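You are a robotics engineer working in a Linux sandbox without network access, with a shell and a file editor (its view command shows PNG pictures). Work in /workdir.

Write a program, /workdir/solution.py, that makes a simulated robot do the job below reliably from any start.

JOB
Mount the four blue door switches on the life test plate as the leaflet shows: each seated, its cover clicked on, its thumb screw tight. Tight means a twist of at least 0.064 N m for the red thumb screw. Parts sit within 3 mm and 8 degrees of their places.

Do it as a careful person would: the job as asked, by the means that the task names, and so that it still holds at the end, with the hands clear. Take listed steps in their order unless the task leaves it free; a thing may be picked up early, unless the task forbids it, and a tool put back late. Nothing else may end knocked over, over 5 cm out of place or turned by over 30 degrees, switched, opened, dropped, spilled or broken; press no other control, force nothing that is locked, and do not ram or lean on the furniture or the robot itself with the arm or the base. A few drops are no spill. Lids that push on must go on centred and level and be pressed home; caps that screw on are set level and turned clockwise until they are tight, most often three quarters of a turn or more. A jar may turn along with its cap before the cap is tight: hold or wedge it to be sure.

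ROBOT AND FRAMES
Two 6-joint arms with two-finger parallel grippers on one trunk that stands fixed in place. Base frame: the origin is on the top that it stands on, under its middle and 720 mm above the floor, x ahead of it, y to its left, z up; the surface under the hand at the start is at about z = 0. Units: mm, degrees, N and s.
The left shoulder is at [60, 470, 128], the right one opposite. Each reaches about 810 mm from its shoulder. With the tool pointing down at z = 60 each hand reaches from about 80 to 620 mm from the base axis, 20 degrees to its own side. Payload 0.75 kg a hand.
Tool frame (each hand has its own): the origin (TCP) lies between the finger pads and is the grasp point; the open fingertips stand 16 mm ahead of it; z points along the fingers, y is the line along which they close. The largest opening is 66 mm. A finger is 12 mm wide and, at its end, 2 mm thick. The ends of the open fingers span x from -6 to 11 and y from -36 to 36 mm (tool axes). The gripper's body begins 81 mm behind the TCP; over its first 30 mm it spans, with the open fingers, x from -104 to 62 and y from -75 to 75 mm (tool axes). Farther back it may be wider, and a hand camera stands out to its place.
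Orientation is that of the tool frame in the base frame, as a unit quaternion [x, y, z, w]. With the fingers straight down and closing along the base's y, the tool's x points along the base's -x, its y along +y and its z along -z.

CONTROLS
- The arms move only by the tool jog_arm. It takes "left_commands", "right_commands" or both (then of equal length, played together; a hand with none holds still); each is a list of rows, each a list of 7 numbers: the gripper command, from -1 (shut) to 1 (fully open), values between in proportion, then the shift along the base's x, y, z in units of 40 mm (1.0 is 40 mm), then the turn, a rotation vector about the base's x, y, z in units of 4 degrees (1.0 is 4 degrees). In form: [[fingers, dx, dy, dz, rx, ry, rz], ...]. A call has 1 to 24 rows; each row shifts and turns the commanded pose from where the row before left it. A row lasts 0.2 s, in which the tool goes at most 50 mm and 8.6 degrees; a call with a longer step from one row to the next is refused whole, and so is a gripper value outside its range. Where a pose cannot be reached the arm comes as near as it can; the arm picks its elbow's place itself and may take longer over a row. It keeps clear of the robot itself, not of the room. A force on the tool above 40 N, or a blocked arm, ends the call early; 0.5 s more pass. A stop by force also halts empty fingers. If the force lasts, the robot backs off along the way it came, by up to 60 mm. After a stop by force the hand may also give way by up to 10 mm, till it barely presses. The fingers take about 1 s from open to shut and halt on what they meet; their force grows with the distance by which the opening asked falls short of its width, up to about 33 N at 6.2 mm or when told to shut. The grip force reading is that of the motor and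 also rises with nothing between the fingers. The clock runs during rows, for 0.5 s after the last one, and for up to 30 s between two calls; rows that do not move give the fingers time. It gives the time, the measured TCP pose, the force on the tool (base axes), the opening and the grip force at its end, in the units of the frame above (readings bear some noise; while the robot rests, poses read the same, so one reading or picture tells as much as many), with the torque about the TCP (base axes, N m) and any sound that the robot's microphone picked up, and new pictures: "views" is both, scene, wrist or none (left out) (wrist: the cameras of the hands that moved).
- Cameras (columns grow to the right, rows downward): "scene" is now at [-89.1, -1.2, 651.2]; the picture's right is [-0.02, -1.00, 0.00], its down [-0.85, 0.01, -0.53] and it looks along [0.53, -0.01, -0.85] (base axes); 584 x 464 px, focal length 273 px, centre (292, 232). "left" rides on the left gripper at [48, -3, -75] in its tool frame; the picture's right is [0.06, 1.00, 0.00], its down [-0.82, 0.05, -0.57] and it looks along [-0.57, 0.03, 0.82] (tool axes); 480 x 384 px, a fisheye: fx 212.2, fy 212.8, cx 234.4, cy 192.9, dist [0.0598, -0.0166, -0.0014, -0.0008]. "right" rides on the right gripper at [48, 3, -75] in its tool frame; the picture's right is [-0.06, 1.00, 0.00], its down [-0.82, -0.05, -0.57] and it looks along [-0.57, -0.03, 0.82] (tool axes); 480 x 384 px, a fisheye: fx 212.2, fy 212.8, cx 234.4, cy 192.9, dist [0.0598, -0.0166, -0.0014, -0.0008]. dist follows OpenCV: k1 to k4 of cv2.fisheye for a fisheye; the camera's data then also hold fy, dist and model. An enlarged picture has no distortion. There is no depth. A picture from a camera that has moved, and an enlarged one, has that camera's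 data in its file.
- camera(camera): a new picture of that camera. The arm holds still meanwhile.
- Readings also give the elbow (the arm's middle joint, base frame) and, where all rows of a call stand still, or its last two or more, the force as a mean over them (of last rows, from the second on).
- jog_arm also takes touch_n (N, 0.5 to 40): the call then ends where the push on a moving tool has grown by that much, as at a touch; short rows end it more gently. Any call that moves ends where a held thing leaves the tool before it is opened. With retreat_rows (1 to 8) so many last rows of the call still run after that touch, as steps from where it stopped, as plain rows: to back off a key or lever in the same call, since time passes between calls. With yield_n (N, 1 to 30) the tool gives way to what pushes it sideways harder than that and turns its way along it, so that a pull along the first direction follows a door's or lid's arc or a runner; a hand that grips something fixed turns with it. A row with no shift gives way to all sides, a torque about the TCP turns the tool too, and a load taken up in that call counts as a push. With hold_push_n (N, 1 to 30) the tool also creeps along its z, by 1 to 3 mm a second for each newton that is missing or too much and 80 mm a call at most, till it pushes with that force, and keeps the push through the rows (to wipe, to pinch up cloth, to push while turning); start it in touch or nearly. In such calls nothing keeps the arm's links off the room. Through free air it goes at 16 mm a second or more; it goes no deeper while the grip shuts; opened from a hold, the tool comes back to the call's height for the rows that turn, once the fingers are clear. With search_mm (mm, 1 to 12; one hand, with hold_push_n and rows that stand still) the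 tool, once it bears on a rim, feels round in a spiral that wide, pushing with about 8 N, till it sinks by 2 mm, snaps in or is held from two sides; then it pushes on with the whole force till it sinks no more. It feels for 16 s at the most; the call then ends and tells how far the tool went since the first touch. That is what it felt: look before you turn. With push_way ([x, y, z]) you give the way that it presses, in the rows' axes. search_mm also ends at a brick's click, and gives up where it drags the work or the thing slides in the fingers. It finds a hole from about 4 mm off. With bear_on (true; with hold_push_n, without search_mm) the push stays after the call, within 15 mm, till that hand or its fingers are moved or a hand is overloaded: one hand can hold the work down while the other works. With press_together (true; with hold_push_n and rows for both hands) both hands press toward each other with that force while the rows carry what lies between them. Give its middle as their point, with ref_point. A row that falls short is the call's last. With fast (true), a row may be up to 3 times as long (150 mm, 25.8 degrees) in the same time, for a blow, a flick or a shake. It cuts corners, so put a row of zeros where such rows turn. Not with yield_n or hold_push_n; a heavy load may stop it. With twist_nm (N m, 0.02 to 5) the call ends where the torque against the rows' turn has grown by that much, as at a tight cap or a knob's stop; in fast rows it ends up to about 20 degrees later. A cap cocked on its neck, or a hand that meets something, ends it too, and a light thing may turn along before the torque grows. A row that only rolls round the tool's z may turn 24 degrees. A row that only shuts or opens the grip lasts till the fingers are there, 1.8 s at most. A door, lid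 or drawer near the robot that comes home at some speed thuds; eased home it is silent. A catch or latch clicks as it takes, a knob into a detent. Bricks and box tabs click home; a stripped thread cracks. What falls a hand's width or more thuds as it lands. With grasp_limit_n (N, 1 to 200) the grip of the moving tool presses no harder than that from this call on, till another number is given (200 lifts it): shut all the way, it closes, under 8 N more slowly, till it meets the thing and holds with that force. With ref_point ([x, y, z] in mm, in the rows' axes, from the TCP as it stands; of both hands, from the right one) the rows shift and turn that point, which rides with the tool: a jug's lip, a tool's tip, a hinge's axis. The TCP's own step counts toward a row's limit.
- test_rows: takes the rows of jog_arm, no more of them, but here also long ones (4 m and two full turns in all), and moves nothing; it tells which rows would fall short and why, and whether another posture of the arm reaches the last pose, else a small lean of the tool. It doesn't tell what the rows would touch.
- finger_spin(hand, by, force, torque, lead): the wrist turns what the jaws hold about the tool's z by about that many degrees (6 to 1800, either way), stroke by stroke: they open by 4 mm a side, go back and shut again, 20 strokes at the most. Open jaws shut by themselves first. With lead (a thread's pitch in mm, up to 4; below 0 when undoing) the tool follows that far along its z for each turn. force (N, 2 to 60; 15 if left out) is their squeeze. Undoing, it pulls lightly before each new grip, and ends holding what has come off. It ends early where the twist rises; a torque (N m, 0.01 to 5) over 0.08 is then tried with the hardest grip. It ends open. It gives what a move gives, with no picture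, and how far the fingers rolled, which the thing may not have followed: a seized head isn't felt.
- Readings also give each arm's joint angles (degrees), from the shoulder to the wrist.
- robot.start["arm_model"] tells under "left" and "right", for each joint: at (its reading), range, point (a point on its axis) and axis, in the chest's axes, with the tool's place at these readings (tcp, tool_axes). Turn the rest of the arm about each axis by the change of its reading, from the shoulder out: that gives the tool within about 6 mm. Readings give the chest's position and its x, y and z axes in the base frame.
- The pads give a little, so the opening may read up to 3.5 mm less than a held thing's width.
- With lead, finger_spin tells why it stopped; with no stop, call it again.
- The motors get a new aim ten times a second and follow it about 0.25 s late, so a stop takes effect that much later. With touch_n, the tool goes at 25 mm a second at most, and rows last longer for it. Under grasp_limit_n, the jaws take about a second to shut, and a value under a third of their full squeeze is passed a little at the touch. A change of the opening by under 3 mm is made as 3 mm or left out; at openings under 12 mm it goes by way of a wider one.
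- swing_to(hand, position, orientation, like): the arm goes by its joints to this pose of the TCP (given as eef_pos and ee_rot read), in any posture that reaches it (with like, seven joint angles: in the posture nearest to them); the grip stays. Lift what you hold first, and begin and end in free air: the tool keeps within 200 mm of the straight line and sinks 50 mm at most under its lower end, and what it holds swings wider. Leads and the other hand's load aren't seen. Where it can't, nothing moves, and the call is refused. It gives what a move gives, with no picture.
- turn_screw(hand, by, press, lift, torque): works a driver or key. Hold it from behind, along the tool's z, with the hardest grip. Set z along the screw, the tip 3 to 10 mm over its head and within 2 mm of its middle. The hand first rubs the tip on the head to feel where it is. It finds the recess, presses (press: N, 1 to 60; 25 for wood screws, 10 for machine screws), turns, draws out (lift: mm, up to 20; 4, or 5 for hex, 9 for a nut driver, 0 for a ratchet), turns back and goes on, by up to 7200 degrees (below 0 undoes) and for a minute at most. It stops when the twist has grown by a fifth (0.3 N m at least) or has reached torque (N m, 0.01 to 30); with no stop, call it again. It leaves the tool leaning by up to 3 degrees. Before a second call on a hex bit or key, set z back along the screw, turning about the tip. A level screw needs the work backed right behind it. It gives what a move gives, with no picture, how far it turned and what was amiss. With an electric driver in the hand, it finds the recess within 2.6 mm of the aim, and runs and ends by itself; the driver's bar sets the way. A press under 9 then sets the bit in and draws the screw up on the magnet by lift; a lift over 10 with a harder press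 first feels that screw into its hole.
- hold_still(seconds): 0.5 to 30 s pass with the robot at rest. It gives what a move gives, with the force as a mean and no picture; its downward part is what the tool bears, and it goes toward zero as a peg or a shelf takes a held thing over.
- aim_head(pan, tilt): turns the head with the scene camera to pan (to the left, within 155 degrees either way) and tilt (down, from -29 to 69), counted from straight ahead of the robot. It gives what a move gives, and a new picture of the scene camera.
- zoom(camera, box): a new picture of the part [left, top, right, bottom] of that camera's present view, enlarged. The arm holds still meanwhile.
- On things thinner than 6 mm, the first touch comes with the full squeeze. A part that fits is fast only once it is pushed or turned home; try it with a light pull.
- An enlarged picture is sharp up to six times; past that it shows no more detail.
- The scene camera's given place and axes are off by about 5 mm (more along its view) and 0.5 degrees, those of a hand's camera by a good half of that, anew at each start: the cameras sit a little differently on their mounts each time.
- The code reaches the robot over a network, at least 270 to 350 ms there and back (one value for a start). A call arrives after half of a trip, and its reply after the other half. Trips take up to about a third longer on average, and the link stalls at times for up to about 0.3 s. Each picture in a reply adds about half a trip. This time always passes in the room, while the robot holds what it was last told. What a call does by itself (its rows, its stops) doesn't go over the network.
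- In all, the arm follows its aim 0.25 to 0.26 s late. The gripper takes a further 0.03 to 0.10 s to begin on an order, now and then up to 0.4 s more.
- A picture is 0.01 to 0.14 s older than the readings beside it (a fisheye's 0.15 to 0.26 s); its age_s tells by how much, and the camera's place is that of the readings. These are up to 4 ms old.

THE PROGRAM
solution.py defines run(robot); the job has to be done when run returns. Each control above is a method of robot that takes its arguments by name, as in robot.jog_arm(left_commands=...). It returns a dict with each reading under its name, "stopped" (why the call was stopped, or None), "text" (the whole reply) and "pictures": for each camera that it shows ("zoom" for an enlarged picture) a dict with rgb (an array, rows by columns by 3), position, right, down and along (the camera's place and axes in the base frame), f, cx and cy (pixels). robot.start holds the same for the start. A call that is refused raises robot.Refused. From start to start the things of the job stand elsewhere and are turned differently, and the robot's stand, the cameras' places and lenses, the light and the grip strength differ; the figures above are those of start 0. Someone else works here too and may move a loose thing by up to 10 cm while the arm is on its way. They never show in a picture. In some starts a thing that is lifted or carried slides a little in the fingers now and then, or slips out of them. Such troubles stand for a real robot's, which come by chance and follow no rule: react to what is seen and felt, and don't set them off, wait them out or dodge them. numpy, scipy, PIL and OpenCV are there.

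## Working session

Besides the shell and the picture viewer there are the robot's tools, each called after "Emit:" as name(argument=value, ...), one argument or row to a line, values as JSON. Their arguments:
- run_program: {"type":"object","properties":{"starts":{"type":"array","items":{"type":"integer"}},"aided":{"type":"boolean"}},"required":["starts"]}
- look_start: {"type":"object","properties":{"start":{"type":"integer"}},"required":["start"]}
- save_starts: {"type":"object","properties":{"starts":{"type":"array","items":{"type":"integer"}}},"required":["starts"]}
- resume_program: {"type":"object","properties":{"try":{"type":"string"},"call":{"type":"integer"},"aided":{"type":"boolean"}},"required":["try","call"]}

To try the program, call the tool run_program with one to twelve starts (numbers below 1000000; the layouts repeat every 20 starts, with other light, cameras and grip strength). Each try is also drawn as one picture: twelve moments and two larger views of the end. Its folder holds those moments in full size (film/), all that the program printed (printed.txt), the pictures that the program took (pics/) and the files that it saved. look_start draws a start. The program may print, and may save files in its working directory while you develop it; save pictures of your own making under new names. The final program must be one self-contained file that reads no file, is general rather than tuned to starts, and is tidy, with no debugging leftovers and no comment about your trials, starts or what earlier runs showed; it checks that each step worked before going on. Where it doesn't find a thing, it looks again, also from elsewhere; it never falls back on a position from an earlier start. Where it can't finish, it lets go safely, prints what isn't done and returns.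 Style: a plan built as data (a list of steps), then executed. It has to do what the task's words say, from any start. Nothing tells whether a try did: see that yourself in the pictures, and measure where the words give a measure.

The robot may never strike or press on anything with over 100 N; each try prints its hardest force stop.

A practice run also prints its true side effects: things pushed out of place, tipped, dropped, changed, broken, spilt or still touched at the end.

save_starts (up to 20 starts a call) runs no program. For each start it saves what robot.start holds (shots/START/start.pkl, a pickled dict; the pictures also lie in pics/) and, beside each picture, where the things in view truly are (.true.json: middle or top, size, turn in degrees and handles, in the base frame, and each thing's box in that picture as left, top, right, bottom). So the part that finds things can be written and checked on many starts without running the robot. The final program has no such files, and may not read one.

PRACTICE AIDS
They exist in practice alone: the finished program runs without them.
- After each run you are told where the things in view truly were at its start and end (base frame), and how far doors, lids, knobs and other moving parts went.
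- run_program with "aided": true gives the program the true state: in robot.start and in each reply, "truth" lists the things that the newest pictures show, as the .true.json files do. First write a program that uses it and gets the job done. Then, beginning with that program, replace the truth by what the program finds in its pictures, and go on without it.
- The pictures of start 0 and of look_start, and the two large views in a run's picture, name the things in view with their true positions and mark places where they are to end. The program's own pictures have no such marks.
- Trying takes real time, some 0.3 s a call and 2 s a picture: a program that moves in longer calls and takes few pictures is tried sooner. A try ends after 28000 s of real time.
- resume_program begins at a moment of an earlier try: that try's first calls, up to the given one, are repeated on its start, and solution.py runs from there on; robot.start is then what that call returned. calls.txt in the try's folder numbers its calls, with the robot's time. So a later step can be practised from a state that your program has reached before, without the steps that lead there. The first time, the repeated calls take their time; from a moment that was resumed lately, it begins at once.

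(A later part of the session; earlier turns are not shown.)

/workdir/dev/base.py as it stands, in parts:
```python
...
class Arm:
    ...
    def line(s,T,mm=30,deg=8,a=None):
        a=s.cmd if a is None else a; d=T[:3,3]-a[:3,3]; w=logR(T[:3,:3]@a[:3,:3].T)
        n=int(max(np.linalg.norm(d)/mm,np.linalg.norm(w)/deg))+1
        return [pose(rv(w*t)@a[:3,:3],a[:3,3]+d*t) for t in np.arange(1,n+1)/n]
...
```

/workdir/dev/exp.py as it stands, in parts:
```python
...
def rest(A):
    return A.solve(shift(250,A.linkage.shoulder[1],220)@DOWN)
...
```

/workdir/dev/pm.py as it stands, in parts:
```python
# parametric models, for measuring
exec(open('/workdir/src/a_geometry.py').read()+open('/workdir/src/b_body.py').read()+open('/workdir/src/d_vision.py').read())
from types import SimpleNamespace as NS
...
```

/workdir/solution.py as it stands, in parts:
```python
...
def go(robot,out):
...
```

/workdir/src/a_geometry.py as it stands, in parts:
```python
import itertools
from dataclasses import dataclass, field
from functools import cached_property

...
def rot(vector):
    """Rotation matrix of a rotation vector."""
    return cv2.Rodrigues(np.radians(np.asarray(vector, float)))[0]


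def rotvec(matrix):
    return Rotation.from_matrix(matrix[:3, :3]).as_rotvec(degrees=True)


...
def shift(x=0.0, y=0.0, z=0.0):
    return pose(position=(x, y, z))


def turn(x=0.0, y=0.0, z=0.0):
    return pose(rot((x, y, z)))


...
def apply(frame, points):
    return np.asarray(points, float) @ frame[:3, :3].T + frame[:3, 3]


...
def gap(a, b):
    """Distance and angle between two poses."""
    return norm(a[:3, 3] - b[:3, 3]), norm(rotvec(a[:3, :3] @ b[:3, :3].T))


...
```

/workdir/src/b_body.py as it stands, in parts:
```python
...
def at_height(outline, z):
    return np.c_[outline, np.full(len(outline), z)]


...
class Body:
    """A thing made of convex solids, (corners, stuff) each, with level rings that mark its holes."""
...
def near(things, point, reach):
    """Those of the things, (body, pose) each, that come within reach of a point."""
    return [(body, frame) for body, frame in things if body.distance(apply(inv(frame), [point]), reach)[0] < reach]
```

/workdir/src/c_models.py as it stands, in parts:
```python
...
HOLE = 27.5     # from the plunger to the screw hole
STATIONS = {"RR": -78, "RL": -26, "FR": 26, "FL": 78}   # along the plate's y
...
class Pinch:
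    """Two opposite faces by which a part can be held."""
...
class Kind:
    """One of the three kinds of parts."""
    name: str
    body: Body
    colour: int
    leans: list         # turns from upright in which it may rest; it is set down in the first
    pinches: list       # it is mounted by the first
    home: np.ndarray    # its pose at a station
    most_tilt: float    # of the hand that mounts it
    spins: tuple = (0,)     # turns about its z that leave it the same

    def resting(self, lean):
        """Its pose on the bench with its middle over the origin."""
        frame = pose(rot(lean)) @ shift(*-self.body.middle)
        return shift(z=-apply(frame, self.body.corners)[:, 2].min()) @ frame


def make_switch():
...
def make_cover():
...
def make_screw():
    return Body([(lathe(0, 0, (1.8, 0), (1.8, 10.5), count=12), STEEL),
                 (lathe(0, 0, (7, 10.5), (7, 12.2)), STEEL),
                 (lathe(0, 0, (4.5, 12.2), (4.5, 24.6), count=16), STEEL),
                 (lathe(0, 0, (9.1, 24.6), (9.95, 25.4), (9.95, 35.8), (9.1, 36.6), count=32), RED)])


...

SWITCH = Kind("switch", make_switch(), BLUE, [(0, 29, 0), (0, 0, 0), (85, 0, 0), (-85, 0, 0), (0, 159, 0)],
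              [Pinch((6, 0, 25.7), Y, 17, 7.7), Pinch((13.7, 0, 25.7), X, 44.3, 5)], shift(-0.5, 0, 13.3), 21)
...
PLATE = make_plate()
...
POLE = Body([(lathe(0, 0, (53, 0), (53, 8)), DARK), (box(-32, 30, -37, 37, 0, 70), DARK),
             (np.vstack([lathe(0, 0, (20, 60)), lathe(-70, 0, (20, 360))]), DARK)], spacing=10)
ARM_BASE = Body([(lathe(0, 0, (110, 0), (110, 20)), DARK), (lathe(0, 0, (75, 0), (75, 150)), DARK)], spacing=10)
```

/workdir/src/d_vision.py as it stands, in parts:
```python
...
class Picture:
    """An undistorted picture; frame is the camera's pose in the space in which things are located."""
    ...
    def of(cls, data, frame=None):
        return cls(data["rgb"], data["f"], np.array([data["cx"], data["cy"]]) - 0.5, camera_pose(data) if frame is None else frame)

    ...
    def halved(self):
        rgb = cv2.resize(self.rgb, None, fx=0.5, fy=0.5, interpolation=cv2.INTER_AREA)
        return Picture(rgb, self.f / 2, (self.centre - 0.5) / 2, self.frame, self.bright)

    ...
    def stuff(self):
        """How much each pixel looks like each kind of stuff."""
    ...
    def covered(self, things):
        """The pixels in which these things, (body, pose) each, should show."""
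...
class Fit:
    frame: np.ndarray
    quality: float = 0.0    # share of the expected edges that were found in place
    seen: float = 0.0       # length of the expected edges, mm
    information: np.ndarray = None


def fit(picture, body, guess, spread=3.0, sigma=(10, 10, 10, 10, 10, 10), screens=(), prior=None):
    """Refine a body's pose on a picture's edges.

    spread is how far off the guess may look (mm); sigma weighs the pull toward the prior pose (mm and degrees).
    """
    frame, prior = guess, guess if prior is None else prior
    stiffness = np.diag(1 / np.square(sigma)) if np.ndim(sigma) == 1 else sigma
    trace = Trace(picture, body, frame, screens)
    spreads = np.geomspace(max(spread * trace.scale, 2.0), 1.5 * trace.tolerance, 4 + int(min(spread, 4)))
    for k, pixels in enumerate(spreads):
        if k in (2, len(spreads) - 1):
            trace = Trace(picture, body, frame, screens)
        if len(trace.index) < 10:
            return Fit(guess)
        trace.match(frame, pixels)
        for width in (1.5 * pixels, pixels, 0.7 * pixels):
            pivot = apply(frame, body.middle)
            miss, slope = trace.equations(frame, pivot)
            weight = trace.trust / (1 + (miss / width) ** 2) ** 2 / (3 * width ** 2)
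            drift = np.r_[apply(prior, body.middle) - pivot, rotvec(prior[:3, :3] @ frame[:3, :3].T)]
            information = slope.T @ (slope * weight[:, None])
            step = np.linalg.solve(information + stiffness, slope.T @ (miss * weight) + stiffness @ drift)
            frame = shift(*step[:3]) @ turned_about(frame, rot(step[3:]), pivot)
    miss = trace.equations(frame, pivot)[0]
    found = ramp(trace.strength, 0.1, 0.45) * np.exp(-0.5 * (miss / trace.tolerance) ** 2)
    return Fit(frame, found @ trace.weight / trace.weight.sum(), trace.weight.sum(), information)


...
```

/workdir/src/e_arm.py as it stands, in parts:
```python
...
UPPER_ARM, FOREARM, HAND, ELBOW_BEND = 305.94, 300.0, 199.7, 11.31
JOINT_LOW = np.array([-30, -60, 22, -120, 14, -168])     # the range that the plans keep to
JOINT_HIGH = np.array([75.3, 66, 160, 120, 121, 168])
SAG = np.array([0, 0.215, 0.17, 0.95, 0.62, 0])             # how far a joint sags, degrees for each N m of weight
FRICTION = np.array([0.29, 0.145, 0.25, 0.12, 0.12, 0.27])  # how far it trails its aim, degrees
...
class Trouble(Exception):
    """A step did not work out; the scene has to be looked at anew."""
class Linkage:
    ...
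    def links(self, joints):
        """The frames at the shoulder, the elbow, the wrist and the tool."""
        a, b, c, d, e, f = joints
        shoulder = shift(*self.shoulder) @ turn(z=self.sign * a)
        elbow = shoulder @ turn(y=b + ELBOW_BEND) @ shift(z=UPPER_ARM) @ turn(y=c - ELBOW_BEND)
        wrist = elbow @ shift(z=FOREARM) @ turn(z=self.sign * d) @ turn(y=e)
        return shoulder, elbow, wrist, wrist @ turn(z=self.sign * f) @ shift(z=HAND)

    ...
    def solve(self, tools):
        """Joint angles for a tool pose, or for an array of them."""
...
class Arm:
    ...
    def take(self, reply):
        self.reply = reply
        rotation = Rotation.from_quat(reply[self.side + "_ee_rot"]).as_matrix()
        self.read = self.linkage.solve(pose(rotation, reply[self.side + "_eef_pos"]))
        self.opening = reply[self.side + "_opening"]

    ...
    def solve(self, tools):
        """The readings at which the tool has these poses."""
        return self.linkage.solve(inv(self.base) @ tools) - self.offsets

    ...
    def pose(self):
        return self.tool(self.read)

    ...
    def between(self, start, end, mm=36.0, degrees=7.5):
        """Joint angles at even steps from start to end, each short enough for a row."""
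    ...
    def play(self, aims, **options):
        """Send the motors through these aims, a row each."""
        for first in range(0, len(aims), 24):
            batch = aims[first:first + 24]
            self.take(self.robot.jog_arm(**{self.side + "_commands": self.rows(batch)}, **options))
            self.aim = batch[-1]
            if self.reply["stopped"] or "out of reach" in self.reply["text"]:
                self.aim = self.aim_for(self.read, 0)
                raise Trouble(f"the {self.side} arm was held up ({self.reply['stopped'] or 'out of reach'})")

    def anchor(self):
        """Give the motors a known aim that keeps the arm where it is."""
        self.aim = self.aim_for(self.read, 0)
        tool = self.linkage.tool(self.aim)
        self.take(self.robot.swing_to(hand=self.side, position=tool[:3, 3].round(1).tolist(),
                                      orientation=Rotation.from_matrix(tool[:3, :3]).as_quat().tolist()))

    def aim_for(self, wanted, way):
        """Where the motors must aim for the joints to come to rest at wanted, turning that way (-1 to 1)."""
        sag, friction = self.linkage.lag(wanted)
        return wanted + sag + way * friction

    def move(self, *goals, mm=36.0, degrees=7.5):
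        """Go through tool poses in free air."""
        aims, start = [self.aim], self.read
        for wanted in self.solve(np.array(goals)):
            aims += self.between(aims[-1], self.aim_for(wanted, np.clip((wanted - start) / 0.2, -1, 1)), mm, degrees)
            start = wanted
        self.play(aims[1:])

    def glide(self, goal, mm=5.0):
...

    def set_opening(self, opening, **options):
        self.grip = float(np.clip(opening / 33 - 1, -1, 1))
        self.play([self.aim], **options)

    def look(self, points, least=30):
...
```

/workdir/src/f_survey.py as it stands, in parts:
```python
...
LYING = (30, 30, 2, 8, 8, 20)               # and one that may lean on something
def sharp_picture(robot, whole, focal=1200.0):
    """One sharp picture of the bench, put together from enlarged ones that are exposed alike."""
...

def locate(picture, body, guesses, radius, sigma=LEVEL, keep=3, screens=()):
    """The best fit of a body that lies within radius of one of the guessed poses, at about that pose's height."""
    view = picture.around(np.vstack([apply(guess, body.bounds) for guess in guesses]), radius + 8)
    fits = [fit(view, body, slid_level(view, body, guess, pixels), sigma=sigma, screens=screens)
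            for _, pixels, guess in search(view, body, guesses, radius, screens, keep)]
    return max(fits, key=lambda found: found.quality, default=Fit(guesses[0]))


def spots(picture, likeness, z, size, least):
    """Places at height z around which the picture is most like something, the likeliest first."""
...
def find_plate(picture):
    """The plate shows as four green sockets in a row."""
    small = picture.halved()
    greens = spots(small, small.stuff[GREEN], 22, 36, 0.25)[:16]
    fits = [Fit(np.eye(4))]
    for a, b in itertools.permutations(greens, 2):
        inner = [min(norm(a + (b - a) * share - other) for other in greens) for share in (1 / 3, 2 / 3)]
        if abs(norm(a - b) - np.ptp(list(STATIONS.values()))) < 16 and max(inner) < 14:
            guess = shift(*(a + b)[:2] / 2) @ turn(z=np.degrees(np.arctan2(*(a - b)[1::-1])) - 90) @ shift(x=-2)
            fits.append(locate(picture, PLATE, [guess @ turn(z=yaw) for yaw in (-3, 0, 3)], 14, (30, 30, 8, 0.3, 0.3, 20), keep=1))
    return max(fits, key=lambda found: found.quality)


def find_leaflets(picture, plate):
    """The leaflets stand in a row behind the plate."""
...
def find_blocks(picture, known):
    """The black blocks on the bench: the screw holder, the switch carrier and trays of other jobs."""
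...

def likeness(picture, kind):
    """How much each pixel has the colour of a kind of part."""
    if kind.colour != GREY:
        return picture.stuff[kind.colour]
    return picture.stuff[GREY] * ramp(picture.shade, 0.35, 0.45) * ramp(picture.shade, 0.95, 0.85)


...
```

```bash
cd /workdir/src; python3 - <<'E'
s=open('c_models.py').read()
s=s.replace("    leans: list         # turns from upright in which it may rest; it is set down in the first\n","    leans: dict         # turns from upright in which it may rest, and how unlikely and unhandy each is\n")
s=s.replace('''    def resting(self, lean):
        """Its pose on the bench with its middle over the origin."""
        frame = pose(rot(lean)) @ shift(*-self.body.middle)
        return shift(z=-apply(frame, self.body.corners)[:, 2].min()) @ frame
''','''    def resting(self, lean, step=15):
        """Its poses on the bench with its middle over the origin, at every step of a full turn."""
        frame = pose(rot(lean)) @ shift(*-self.body.middle)
        return np.array([shift(z=-self.lowest(frame)) @ turn(z=yaw) @ frame for yaw in range(0, 360, step)])

    def lowest(self, frame):
        return apply(frame, self.body.corners)[:, 2].min()

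    def alike(self, frame):
        """All the poses that look the same as this one."""
        if len(self.spins) > 1:
            frame = frame @ turn(z=np.degrees(np.arctan2(frame[2, 1], frame[2, 0])))
        return np.array([frame @ turn(z=spin) for spin in self.spins])


@dataclass(eq=False)
class Part:
    kind: Kind
    frame: np.ndarray

    @property
    def middle(self):
        return apply(self.frame, self.kind.body.middle)
''')
a=s.index('SWITCH = Kind'); b=s.index('KINDS =')
s=s[:a]+'''SWITCH = Kind("switch", make_switch(), BLUE, {(0, 29, 0): 0, (0, 0, 0): 0, (85, 0, 0): 0.05, (-85, 0, 0): 0.05, (0, 159, 0): 0.15},
              [Pinch((6, 0, 25.7), Y, 17, 7.7), Pinch((13.7, 0, 25.7), X, 44.3, 5)], shift(-0.5, 0, 13.3), 21)
COVER = Kind("cover", make_cover(), GREY, {(0, 0, 0): 0, (90, 0, 0): 0.04, (-90, 0, 0): 0.04, (0, 161, 0): 0.08},
             [Pinch((9, 0, 5), Y, 22, 3.8), Pinch((13.7, 0, 4.5), X, 49.2, 3.3)], shift(-0.5, 0, 37.3), 11)
SCREW = Kind("screw", make_screw(), RED, {(0, -90, 0): 0, (0, 180, 0): 0.05},
             [Pinch((0, 0, 30.6), Y, 20, 5), Pinch((0, 0, 18.3), Z, 36.6, 5)], shift(HOLE, 0, 37.5), 61, tuple(range(0, 360, 15)))
'''+s[b:]
open('c_models.py','w').write(s)

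s=open('d_vision.py').read()
s=s.replace('''    seen: float = 0.0       # length of the expected edges, mm
    information: np.ndarray = None
''','')
s=s.replace("quality: float = 0.0    # share of the expected edges that were found in place","quality: float = 0.0    # share of the expected edges that were found in place; less where few are in view")
s=s.replace("return Fit(frame, found @ trace.weight / trace.weight.sum(), trace.weight.sum(), information)","return Fit(frame, found @ trace.weight / max(trace.weight.sum(), 150))")
s=s.replace("screens=(), prior=None):","screens=()):").replace("toward the prior pose","toward the guess")
s=s.replace('''    frame, prior = guess, guess if prior is None else prior
    stiffness = np.diag(1 / np.square(sigma)) if np.ndim(sigma) == 1 else sigma
''','''    frame, stiffness = guess, np.diag(1 / np.square(sigma))
''').replace("apply(prior, body.middle) - pivot, rotvec(prior[:3, :3]","apply(guess, body.middle) - pivot, rotvec(guess[:3, :3]")
s=s.replace('''            information = slope.T @ (slope * weight[:, None])
            step = np.linalg.solve(information + stiffness,''','''            step = np.linalg.solve(slope.T @ (slope * weight[:, None]) + stiffness,''')
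open('d_vision.py','w').write(s)

s=open('f_survey.py').read()
a=s.index('def likeness')
s=s[:a]+'''def identify(picture, kind, place, screens, rare):
    """The best fit of a part that lies about at a place, in one of its usual or of its rare ways to rest."""
    fits = [Fit(shift(*place))]
    for lean, rarity in kind.leans.items():
        if (rarity > 0) == rare:
            found = locate(picture, kind.body, shift(*place[:2]) @ kind.resting(lean), 20, LYING, 2, screens)
            fits.append(Fit(found.frame, found.quality - rarity))
    return best(fits)


def find_parts(picture, kind, count, known, expected):
    """Up to count loose parts of a kind among the known things; the expected poses are tried first."""
    sure, least = (0.62, 0.5) if kind.colour == GREY else (0.6, 0.3)
    small = picture.halved()
    shown = small.stuff[kind.colour] * ~small.covered([thing for thing in known if thing[0] is not PLATE])
    if kind.colour == GREY:
        shown *= (0.42 < small.shade) & (small.shade < 0.9)
    places = spots(small, shown, kind.body.middle[2], 22, 0.45 if kind.colour == GREY else 0.2)[:count + 12]
    fits = [locate(picture, kind.body, [frame], 5, LYING, 1, near(known, frame[:3, 3], 60)) for frame in expected]

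    def chosen(threshold):
        parts = []
        for found in sorted(fits, key=lambda found: -found.quality):
            part = Part(kind, found.frame)
            if found.quality > threshold and all(norm(part.middle - other.middle) > 17 for other in parts):
                parts.append(part)
        return parts[:count]

    for rare, place in itertools.product((False, True), places):
        parts = chosen(sure)
        if len(parts) < count and all(norm(part.middle - place) > 24 for part in parts):
            fits.append(identify(picture, kind, place, near(known, place, 50), rare))
    return chosen(least)


class Bench:
    """What stands where, as far as the cameras have shown."""

    def __init__(self, robot):
        self.robot, self.plate, self.correction = robot, None, np.eye(4)
        self.fixtures, self.loose, self.mounted = [], [], {}

    def things(self, without=None):
        parts = [part for part in [*self.mounted.values(), *self.loose] if part is not without]
        return self.fixtures + [(part.kind.body, part.frame) for part in parts]

    def home(self, kind, station):
        return self.plate @ shift(y=STATIONS[station]) @ kind.home

    def missing(self, kind):
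        return len(STATIONS) - sum(part.kind is kind for part in [*self.mounted.values(), *self.loose])

    def pictures(self):
        whole = Picture.of(self.robot.camera(camera="scene")["pictures"]["scene"])
        sharp = sharp_picture(self.robot, whole)
        whole.frame = sharp.frame = self.correction @ sharp.frame
        return whole, sharp

    def find_plate(self):
        """Find the plate, and from now on take the scene camera's place from it."""
        found = find_plate(self.pictures()[1])
        if found.quality < 0.45:
            raise Trouble("the plate is not in view")
        self.plate = shift(*found.frame[:2, 3]) @ turn(z=rotvec(found.frame)[2])
        self.correction = shift(z=-found.frame[2, 3]) @ self.correction

    def survey(self):
        """Look where the fixtures and the loose parts are now."""
        whole, sharp = self.pictures()
        self.fixtures = [(PLATE, self.plate), (POLE, shift()), (ARM_BASE, shift(60, 470)), (ARM_BASE, shift(60, -470))]
        self.fixtures += find_leaflets(whole, self.plate)
        before, self.loose = self.loose, []
        self.fixtures += find_blocks(sharp, self.things())
        self.add_parts(sharp, before)

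    def add_parts(self, picture, expected=(), screens=()):
        """Seek the missing parts in a picture."""
        for kind in (SWITCH, SCREW, COVER):
            if self.missing(kind):
                frames = [part.frame for part in expected if part.kind is kind]
                self.loose += find_parts(picture, kind, self.missing(kind), [*self.things(), *screens], frames)
'''
s=s.replace('''    return max(fits, key=lambda found: found.quality, default=Fit(guesses[0]))''','''    return best([Fit(guesses[0]), *fits])''').replace("    return max(fits, key=lambda found: found.quality)\n","    return best(fits)\n")
s=s.replace('''def locate(''','''def best(fits):
    return max(fits, key=lambda found: found.quality)


def locate(''')
open('f_survey.py','w').write(s)

s=open('e_arm.py').read()
s=s.replace('''JOINT_LOW = np.array([-30, -60, 22, -120, 14, -168])     # the range that the plans keep to
JOINT_HIGH = np.array([75.3, 66, 160, 120, 121, 168])
''','')
s=s.replace('''            if self.reply["stopped"] or "out of reach" in self.reply["text"]:
                self.aim = self.aim_for(self.read, 0)
                raise Trouble(f"the {self.side} arm was held up ({self.reply['stopped'] or 'out of reach'})")
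''','''            if self.reply["stopped"] or "out of reach" in self.reply["text"]:
                reason = self.reply["stopped"] or "out of reach"
                self.anchor()
                raise Trouble(f"the {self.side} arm was held up ({reason})")
''')
s=s.replace('''    def move(self, *goals, mm=36.0, degrees=7.5):
        """Go through tool poses in free air."""
        aims, start = [self.aim], self.read
        for wanted in self.solve(np.array(goals)):
            aims += self.between(aims[-1], self.aim_for(wanted, np.clip((wanted - start) / 0.2, -1, 1)), mm, degrees)
            start = wanted
        self.play(aims[1:])
''','''    def travel(self, postures):
        """Go through postures in free air, with a short halt at each."""
        aims, start = [self.aim], self.read
        for wanted in postures:
            aims += self.between(aims[-1], self.aim_for(wanted, np.clip((wanted - start) / 0.2, -1, 1)))
            aims.append(aims[-1])
            start = wanted
        self.play(aims[1:])
''')
s=s.replace('''    def set_opening(self, opening, **options):
        self.grip = float(np.clip(opening / 33 - 1, -1, 1))
        self.play([self.aim], **options)
''','''    def set_opening(self, opening):
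        self.grip = float(np.clip(opening / 33 - 1, -1, 1))
        self.play([self.aim])

    @property
    def holding(self):
        return self.grip < -0.9 and self.opening > 5

    def push_down(self, force, **options):
        """Press straight down for a moment; tells whether something was heard to snap."""
        rows = [[self.grip, 0, 0, 0, 0, 0, 0]] * 3
        self.take(self.robot.jog_arm(**{self.side + "_commands": rows}, hold_push_n=force, push_way=[0, 0, -1], **options))
        snapped = any(line.startswith("heard") and ("snap" in line or "click" in line) for line in self.reply["text"].splitlines())
        self.anchor()
        return snapped

    def roll(self, angle, step, **options):
        """Turn the wrist clockwise, as the hand sees it, to this angle; tells whether a twist ended the turn."""
        aims = [self.aim + np.eye(6)[5] * change for change in
                np.linspace(0, self.linkage.sign * angle - self.aim[5], int(abs(self.linkage.sign * angle - self.aim[5]) / step) + 2)[1:]]
        for first in range(0, len(aims), 24):
            batch = aims[first:first + 24]
            self.take(self.robot.jog_arm(**{self.side + "_commands": self.rows(batch)}, **options))
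            self.aim = batch[-1]
            if self.reply["stopped"]:
                self.anchor()
                return True
        return False
''')
open('e_arm.py','w').write(s)
E
cat > g_plan.py <<'E'


# ---------------------------------------------------------------- planning grasps and routes

JOINT_LOW = np.array([-30, -60, 29, -125, 14, -166])    # the range that plans keep to
JOINT_HIGH = np.array([75.5, 66, 160, 125, 120, 166])
JOINT_ZONE = np.array([3, 10, 20, 20, 15, 15])          # how near to its ends a posture gets awkward
HOVER = 45          # how far back from a part the hand looks at it
LIFT = 36           # how far a part is lifted before it travels
MOST_TILT = 52      # of a hand that picks or sets down
TIP = np.array([2.5, 0, 16])    # between the fingertips, in the tool frame
PALM = Body([(box(-20, 20, -76, 76, -102, -76), DARK), (box(18, 63, -13, 13, -96, -73), DARK),
             (box(-108, -72, -30, 30, -140, -98), DARK), (box(-72, -36, -30, 30, -140, -110), DARK),
             (box(-36, 30, -34, 34, -235, -88), DARK)], spacing=14)


@cache
def hand_points(opening):
    """Points on the hand, in the tool frame, and how far each has to keep from things."""
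    finger = np.vstack([box(-1.7, 8.4, 0, 1.6, 16, 16), box(-16, 16, 4, 20.5, -24, -24), box(-25, 25, 6, 25, -50, -50)])
    points = Body([(finger[::2] + [0, opening / 2, 0], DARK)], spacing=4).points
    points = np.vstack([points, points * [1, -1, 1], PALM.points])
    return points, np.minimum(0.8 + 0.1 * (TIP[2] - points[:, 2]), 12)


def clearance(arm, joints, opening, things, load=()):
    """How much room an arm and the points of its load have to spare among the things, up to 25 mm."""
    _, elbow, wrist, tool = (arm.base @ frame for frame in arm.linkage.links(joints + arm.offsets))
    points, margins = hand_points(round(opening))
    points = np.vstack([apply(tool, np.vstack([points, *load])), np.linspace(elbow[:3, 3], wrist[:3, 3], 7)])
    margins = np.r_[margins, np.full(len(points) - len(margins) - 7, 2), np.full(7, 45)]
    return min(25, *((body.distance(apply(inv(frame), points), 70) - margins).min() for body, frame in things))


def tilt(tools):
    return np.degrees(np.arccos(np.clip(-tools[..., 2, 2], -1, 1)))


def effort(arm, tools):
    """How awkward tool poses are to reach and to lift from; endless where it can't be done."""
    joints = np.stack([arm.solve(tools), arm.solve(shift(z=LIFT) @ tools)])
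    room = (np.minimum(joints - JOINT_LOW, JOINT_HIGH - joints) / JOINT_ZONE).min(0)
    lowest = (tools[..., 2, :3] @ PALM.corners.T).min(-1) + tools[..., 2, 3]
    possible = (room > 0).all(-1) & (lowest > 11) & (np.abs(joints[0] - joints[1]).max(-1) < 30)
    return np.where(possible, 3 * (np.maximum(1 - room, 0) ** 2).sum(-1) + (tilt(tools) / 25) ** 2 + (np.maximum(22 - lowest, 0) / 8) ** 2, np.inf)


def crowding(arm, tools, opening, things):
    """What it costs that the hand comes so near to things in these poses."""
    spare = min(clearance(arm, joints, opening, things) for joints in arm.solve(np.array(tools)))
    return np.inf if spare < -3 else (max(4 - spare, 0) / 2) ** 2


def route(arm, goal, things, load=()):
    """Postures by which an arm gets to a goal posture with room to spare: it rises and draws back as far as it has to."""
    things = [*things, (FLOOR, np.eye(4))]

    def spare(joints):
        return clearance(arm, joints, arm.opening if arm.holding else max(arm.opening, 33 * (arm.grip + 1)), things, load)

    def shortfall(postures):
        ends = [(spare(end), arm.tool(end)) for end in (arm.read, goal)]
        worst = 0
        for start, end in zip([arm.read, *postures], postures):
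            for joints in arm.between(start, end, 22, 10):
                wanted = min(22, *(room + 0.3 * gap(tool, arm.tool(joints))[0] for room, tool in ends))
                worst = max(worst, wanted - 3 - spare(joints))
        return worst

    options = []
    for rise, draw in ((0, 0), (5, 0), (10, 0), (8, 8), (17, 0), (17, 12), (26, 20), (36, 34)):
        raised = [np.clip(end + [0, -rise, draw, 0, 0, 0], np.minimum(end, JOINT_LOW), np.maximum(end, JOINT_HIGH)) for end in (arm.read, goal)]
        postures = [*raised, goal] if rise else [goal]
        options.append((shortfall(postures), postures))
        if options[-1][0] <= 0:
            break
    return min(options, key=lambda option: option[0])[1]


@cache
def pinch_grasps(kind):
    """Tool poses in a part's frame that close on it, and the pinch that each uses."""
    grasps, pinches = [], []
    for pinch, pitch, side in itertools.product(kind.pinches, range(0, 360, 5), (1, -1)):
        way = rot(pinch.axis * pitch) @ (-X if pinch.axis is Z else -Z)
        grasps.append(pose(np.c_[np.cross(side * pinch.axis, way), side * pinch.axis, way], pinch.centre) @ shift(*Z * pinch.depth - TIP))
        pinches.append(pinch)
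    return np.array(grasps), pinches


@dataclass
class Move:
    """How an arm is to take a part, and where the part is to go."""
    arm: Arm
    part: Part
    pinch: Pinch
    opening: float
    tool: np.ndarray    # the tool's pose on the part as it lies
    grasp: np.ndarray   # the same in the part's frame
    cost: float
    goal: np.ndarray = None
    mounts: bool = False

    @property
    def hover(self):
        return self.tool @ shift(z=-HOVER)

    @property
    def at_hand(self):
        distance, angle = gap(self.hover, self.arm.pose)
        return distance < 20 and angle < 14


def ways_to_take(arm, part, failures):
    """Every way in which the arm could close on the part, things around it aside."""
    grasps, pinches = pinch_grasps(part.kind)
    floor, moves = part.kind.lowest(part.frame), []
    widths, depths = np.array([(pinch.width, pinch.depth) for pinch in pinches]).T
    for frame, (play, penalty) in itertools.product(part.kind.alike(part.frame), ((17, 0), (10, 1.5))):
        tools, openings = frame @ grasps, np.minimum(widths + play, 66)
        slope = np.abs(tools[:, 2, 1])
        lowest = (tools[:, 2, :3] @ TIP + tools[:, 2, 3]) - 5.4 * np.abs(tools[:, 2, 0]) - (openings / 2 + 1.6) * slope
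        back = np.maximum(floor + 1.2 - lowest, 0) / np.maximum(-tools[:, 2, 2], 0.1)
        tools[:, :3, 3] -= tools[:, :3, 2] * back[:, None]
        usable = np.flatnonzero((tilt(tools) < MOST_TILT) & (back < depths) & (slope < 0.55))
        if len(usable):
            costs = effort(arm, tools[usable]) + (penalty + 6 * (back / depths) ** 2 + (slope / 0.25) ** 2)[usable]
            moves += [Move(arm, part, pinches[k], openings[k], tools[k], inv(frame) @ tools[k], cost + 3 * (pinches[k] is not pinches[0]))
                      for k, cost in zip(usable, costs) if np.isfinite(cost)]
    for move in moves:
        move.cost += sum(5 for tool in failures if np.all(np.less(gap(tool, move.tool), (15, 20)))) - 3 * move.at_hand
    return moves


def mounting_effort(arm, kind, tools):
    return np.where(tilt(tools) < kind.most_tilt, effort(arm, tools) + 2 * (tilt(tools) / kind.most_tilt) ** 2, np.inf)


def cheapest(moves, goals, costs, things, mounts):
    """The move and goal that cost least once the room for the hand is counted; costs has a row for each move."""
    taking, placing = {}, set()
    for _ in range(500 if costs.size else 0):
        row, column = np.unravel_index(costs.argmin(), costs.shape)
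        move = moves[row]
        if not np.isfinite(costs[row, column]):
            break
        if row not in taking:
            taking[row] = crowding(move.arm, [move.tool, move.tool @ shift(z=-18), move.hover], move.opening, things)
            costs[row] += taking[row]
        elif (row, column) not in placing:
            tool = goals[column] @ move.grasp
            placing.add((row, column))
            costs[row, column] += crowding(move.arm, [tool, tool @ shift(z=-25)], move.pinch.width + RELEASE, things)
        else:
            return replace(move, goal=goals[column], cost=costs[row, column], mounts=mounts)
    return None


def plan_mounting(moves, home, things):
    """The best of the moves that takes its part straight to its home."""
    moves = [move for move in moves if move.pinch is move.part.kind.pinches[0]]
    if not moves:
        return None
    arm, kind = moves[0].arm, moves[0].part.kind
    goals = kind.alike(home)
    tools = goals @ np.array([move.grasp for move in moves])[:, None]
    return cheapest(moves, goals, mounting_effort(arm, kind, tools) + [[move.cost] for move in moves], things, True)


def free_places(arms, part, home, things):
    """Poses in which a part could be laid on the bench, and how much trouble it would still be to mount from each."""
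    kind = part.kind
    grid = at_height(np.array(list(itertools.product(range(110, 460, 25), range(-250, 380, 25)))), 5)
    room = np.min([body.distance(apply(inv(frame), grid), 55) for body, frame in things], axis=0)
    grid, room = grid[room > 33], room[room > 33]
    goals, values = [], []
    for lean, rarity in kind.leans.items():
        poses = np.array([shift(x, y) for x, y, _ in grid])[:, None] @ kind.resting(lean, 30)
        value = 30 + 200 * rarity + norm(poses[..., :3, 3] - home[:3, 3], axis=-1) / 15
        for arm in arms if not rarity else ():
            grasps, pinches = pinch_grasps(kind)
            grasps = grasps[[pinch is pinches[0] and k // 2 % 2 == 0 for k, pinch in enumerate(pinches)]]
            grasps = grasps[tilt(poses[0, 0] @ grasps) < MOST_TILT - 8]
            for grasp, cost in zip(grasps, mounting_effort(arm, kind, kind.alike(home) @ grasps[:, None]).min(1)):
                if np.isfinite(cost):
                    value = np.minimum(value, cost + 1.5 * effort(arm, poses @ grasp))
        goals.append(poses.reshape(-1, 4, 4))
        values.append((value + ((55 - room[:, None]) / 10) ** 2 + norm(grid - part.middle, axis=1)[:, None] / 150).ravel())
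    return np.vstack(goals), np.concatenate(values)


def plan_setting_down(moves, goals, values, things):
    """The best of the moves that lays its part in one of the goals."""
    if not moves:
        return None
    grasps = np.array([move.grasp for move in moves])
    upright, slope = (grasps[:, :3, axis] @ goals[:, 2, :3].T for axis in (2, 1))
    costs = values + [[move.cost] for move in moves] + (slope / 0.25) ** 2
    costs[(-upright < np.cos(np.radians(MOST_TILT))) | (np.abs(slope) > 0.55)] = np.inf
    rows, columns = np.unravel_index(np.argsort(costs, axis=None)[:150000], costs.shape)
    total = np.full(costs.shape, np.inf)
    total[rows, columns] = costs[rows, columns] + effort(moves[0].arm, goals[columns] @ grasps[rows])
    return cheapest(moves, goals, total, things, False)
E
python3 - <<'E'
s=open('/workdir/src/a_geometry.py').read()
s=s.replace("import dataclass, field","import dataclass, replace").replace("import cached_property","import cache, cached_property")
open('/workdir/src/a_geometry.py','w').write(s)
s=open('/workdir/src/g_plan.py').read()
s=s.replace("MOST_TILT = 52 ","RELEASE = 11       # how far the fingers open to let go\nMOST_TILT = 52 ").replace("\n\n@cache\ndef hand_points","FLOOR = Body([(box(-500, 1000, -1000, 1000, -100, 0), ANY)], spacing=500)\n\n\n@cache\ndef hand_points").replace("spacing=14)\nFLOOR","spacing=14)\nFLOOR")
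open('/workdir/src/g_plan.py','w').write(s)
E
sed -n 8,20p g_plan.py
```

```text
HOVER = 45          # how far back from a part the hand looks at it
LIFT = 36           # how far a part is lifted before it travels
RELEASE = 11       # how far the fingers open to let go
MOST_TILT = 52      # of a hand that picks or sets down
TIP = np.array([2.5, 0, 16])    # between the fingertips, in the tool frame
PALM = Body([(box(-20, 20, -76, 76, -102, -76), DARK), (box(18, 63, -13, 13, -96, -73), DARK),
             (box(-108, -72, -30, 30, -140, -98), DARK), (box(-72, -36, -30, 30, -140, -110), DARK),
             (box(-36, 30, -34, 34, -235, -88), DARK)], spacing=14)
FLOOR = Body([(box(-500, 1000, -1000, 1000, -100, 0), ANY)], spacing=500)


@cache
def hand_points(opening):
```

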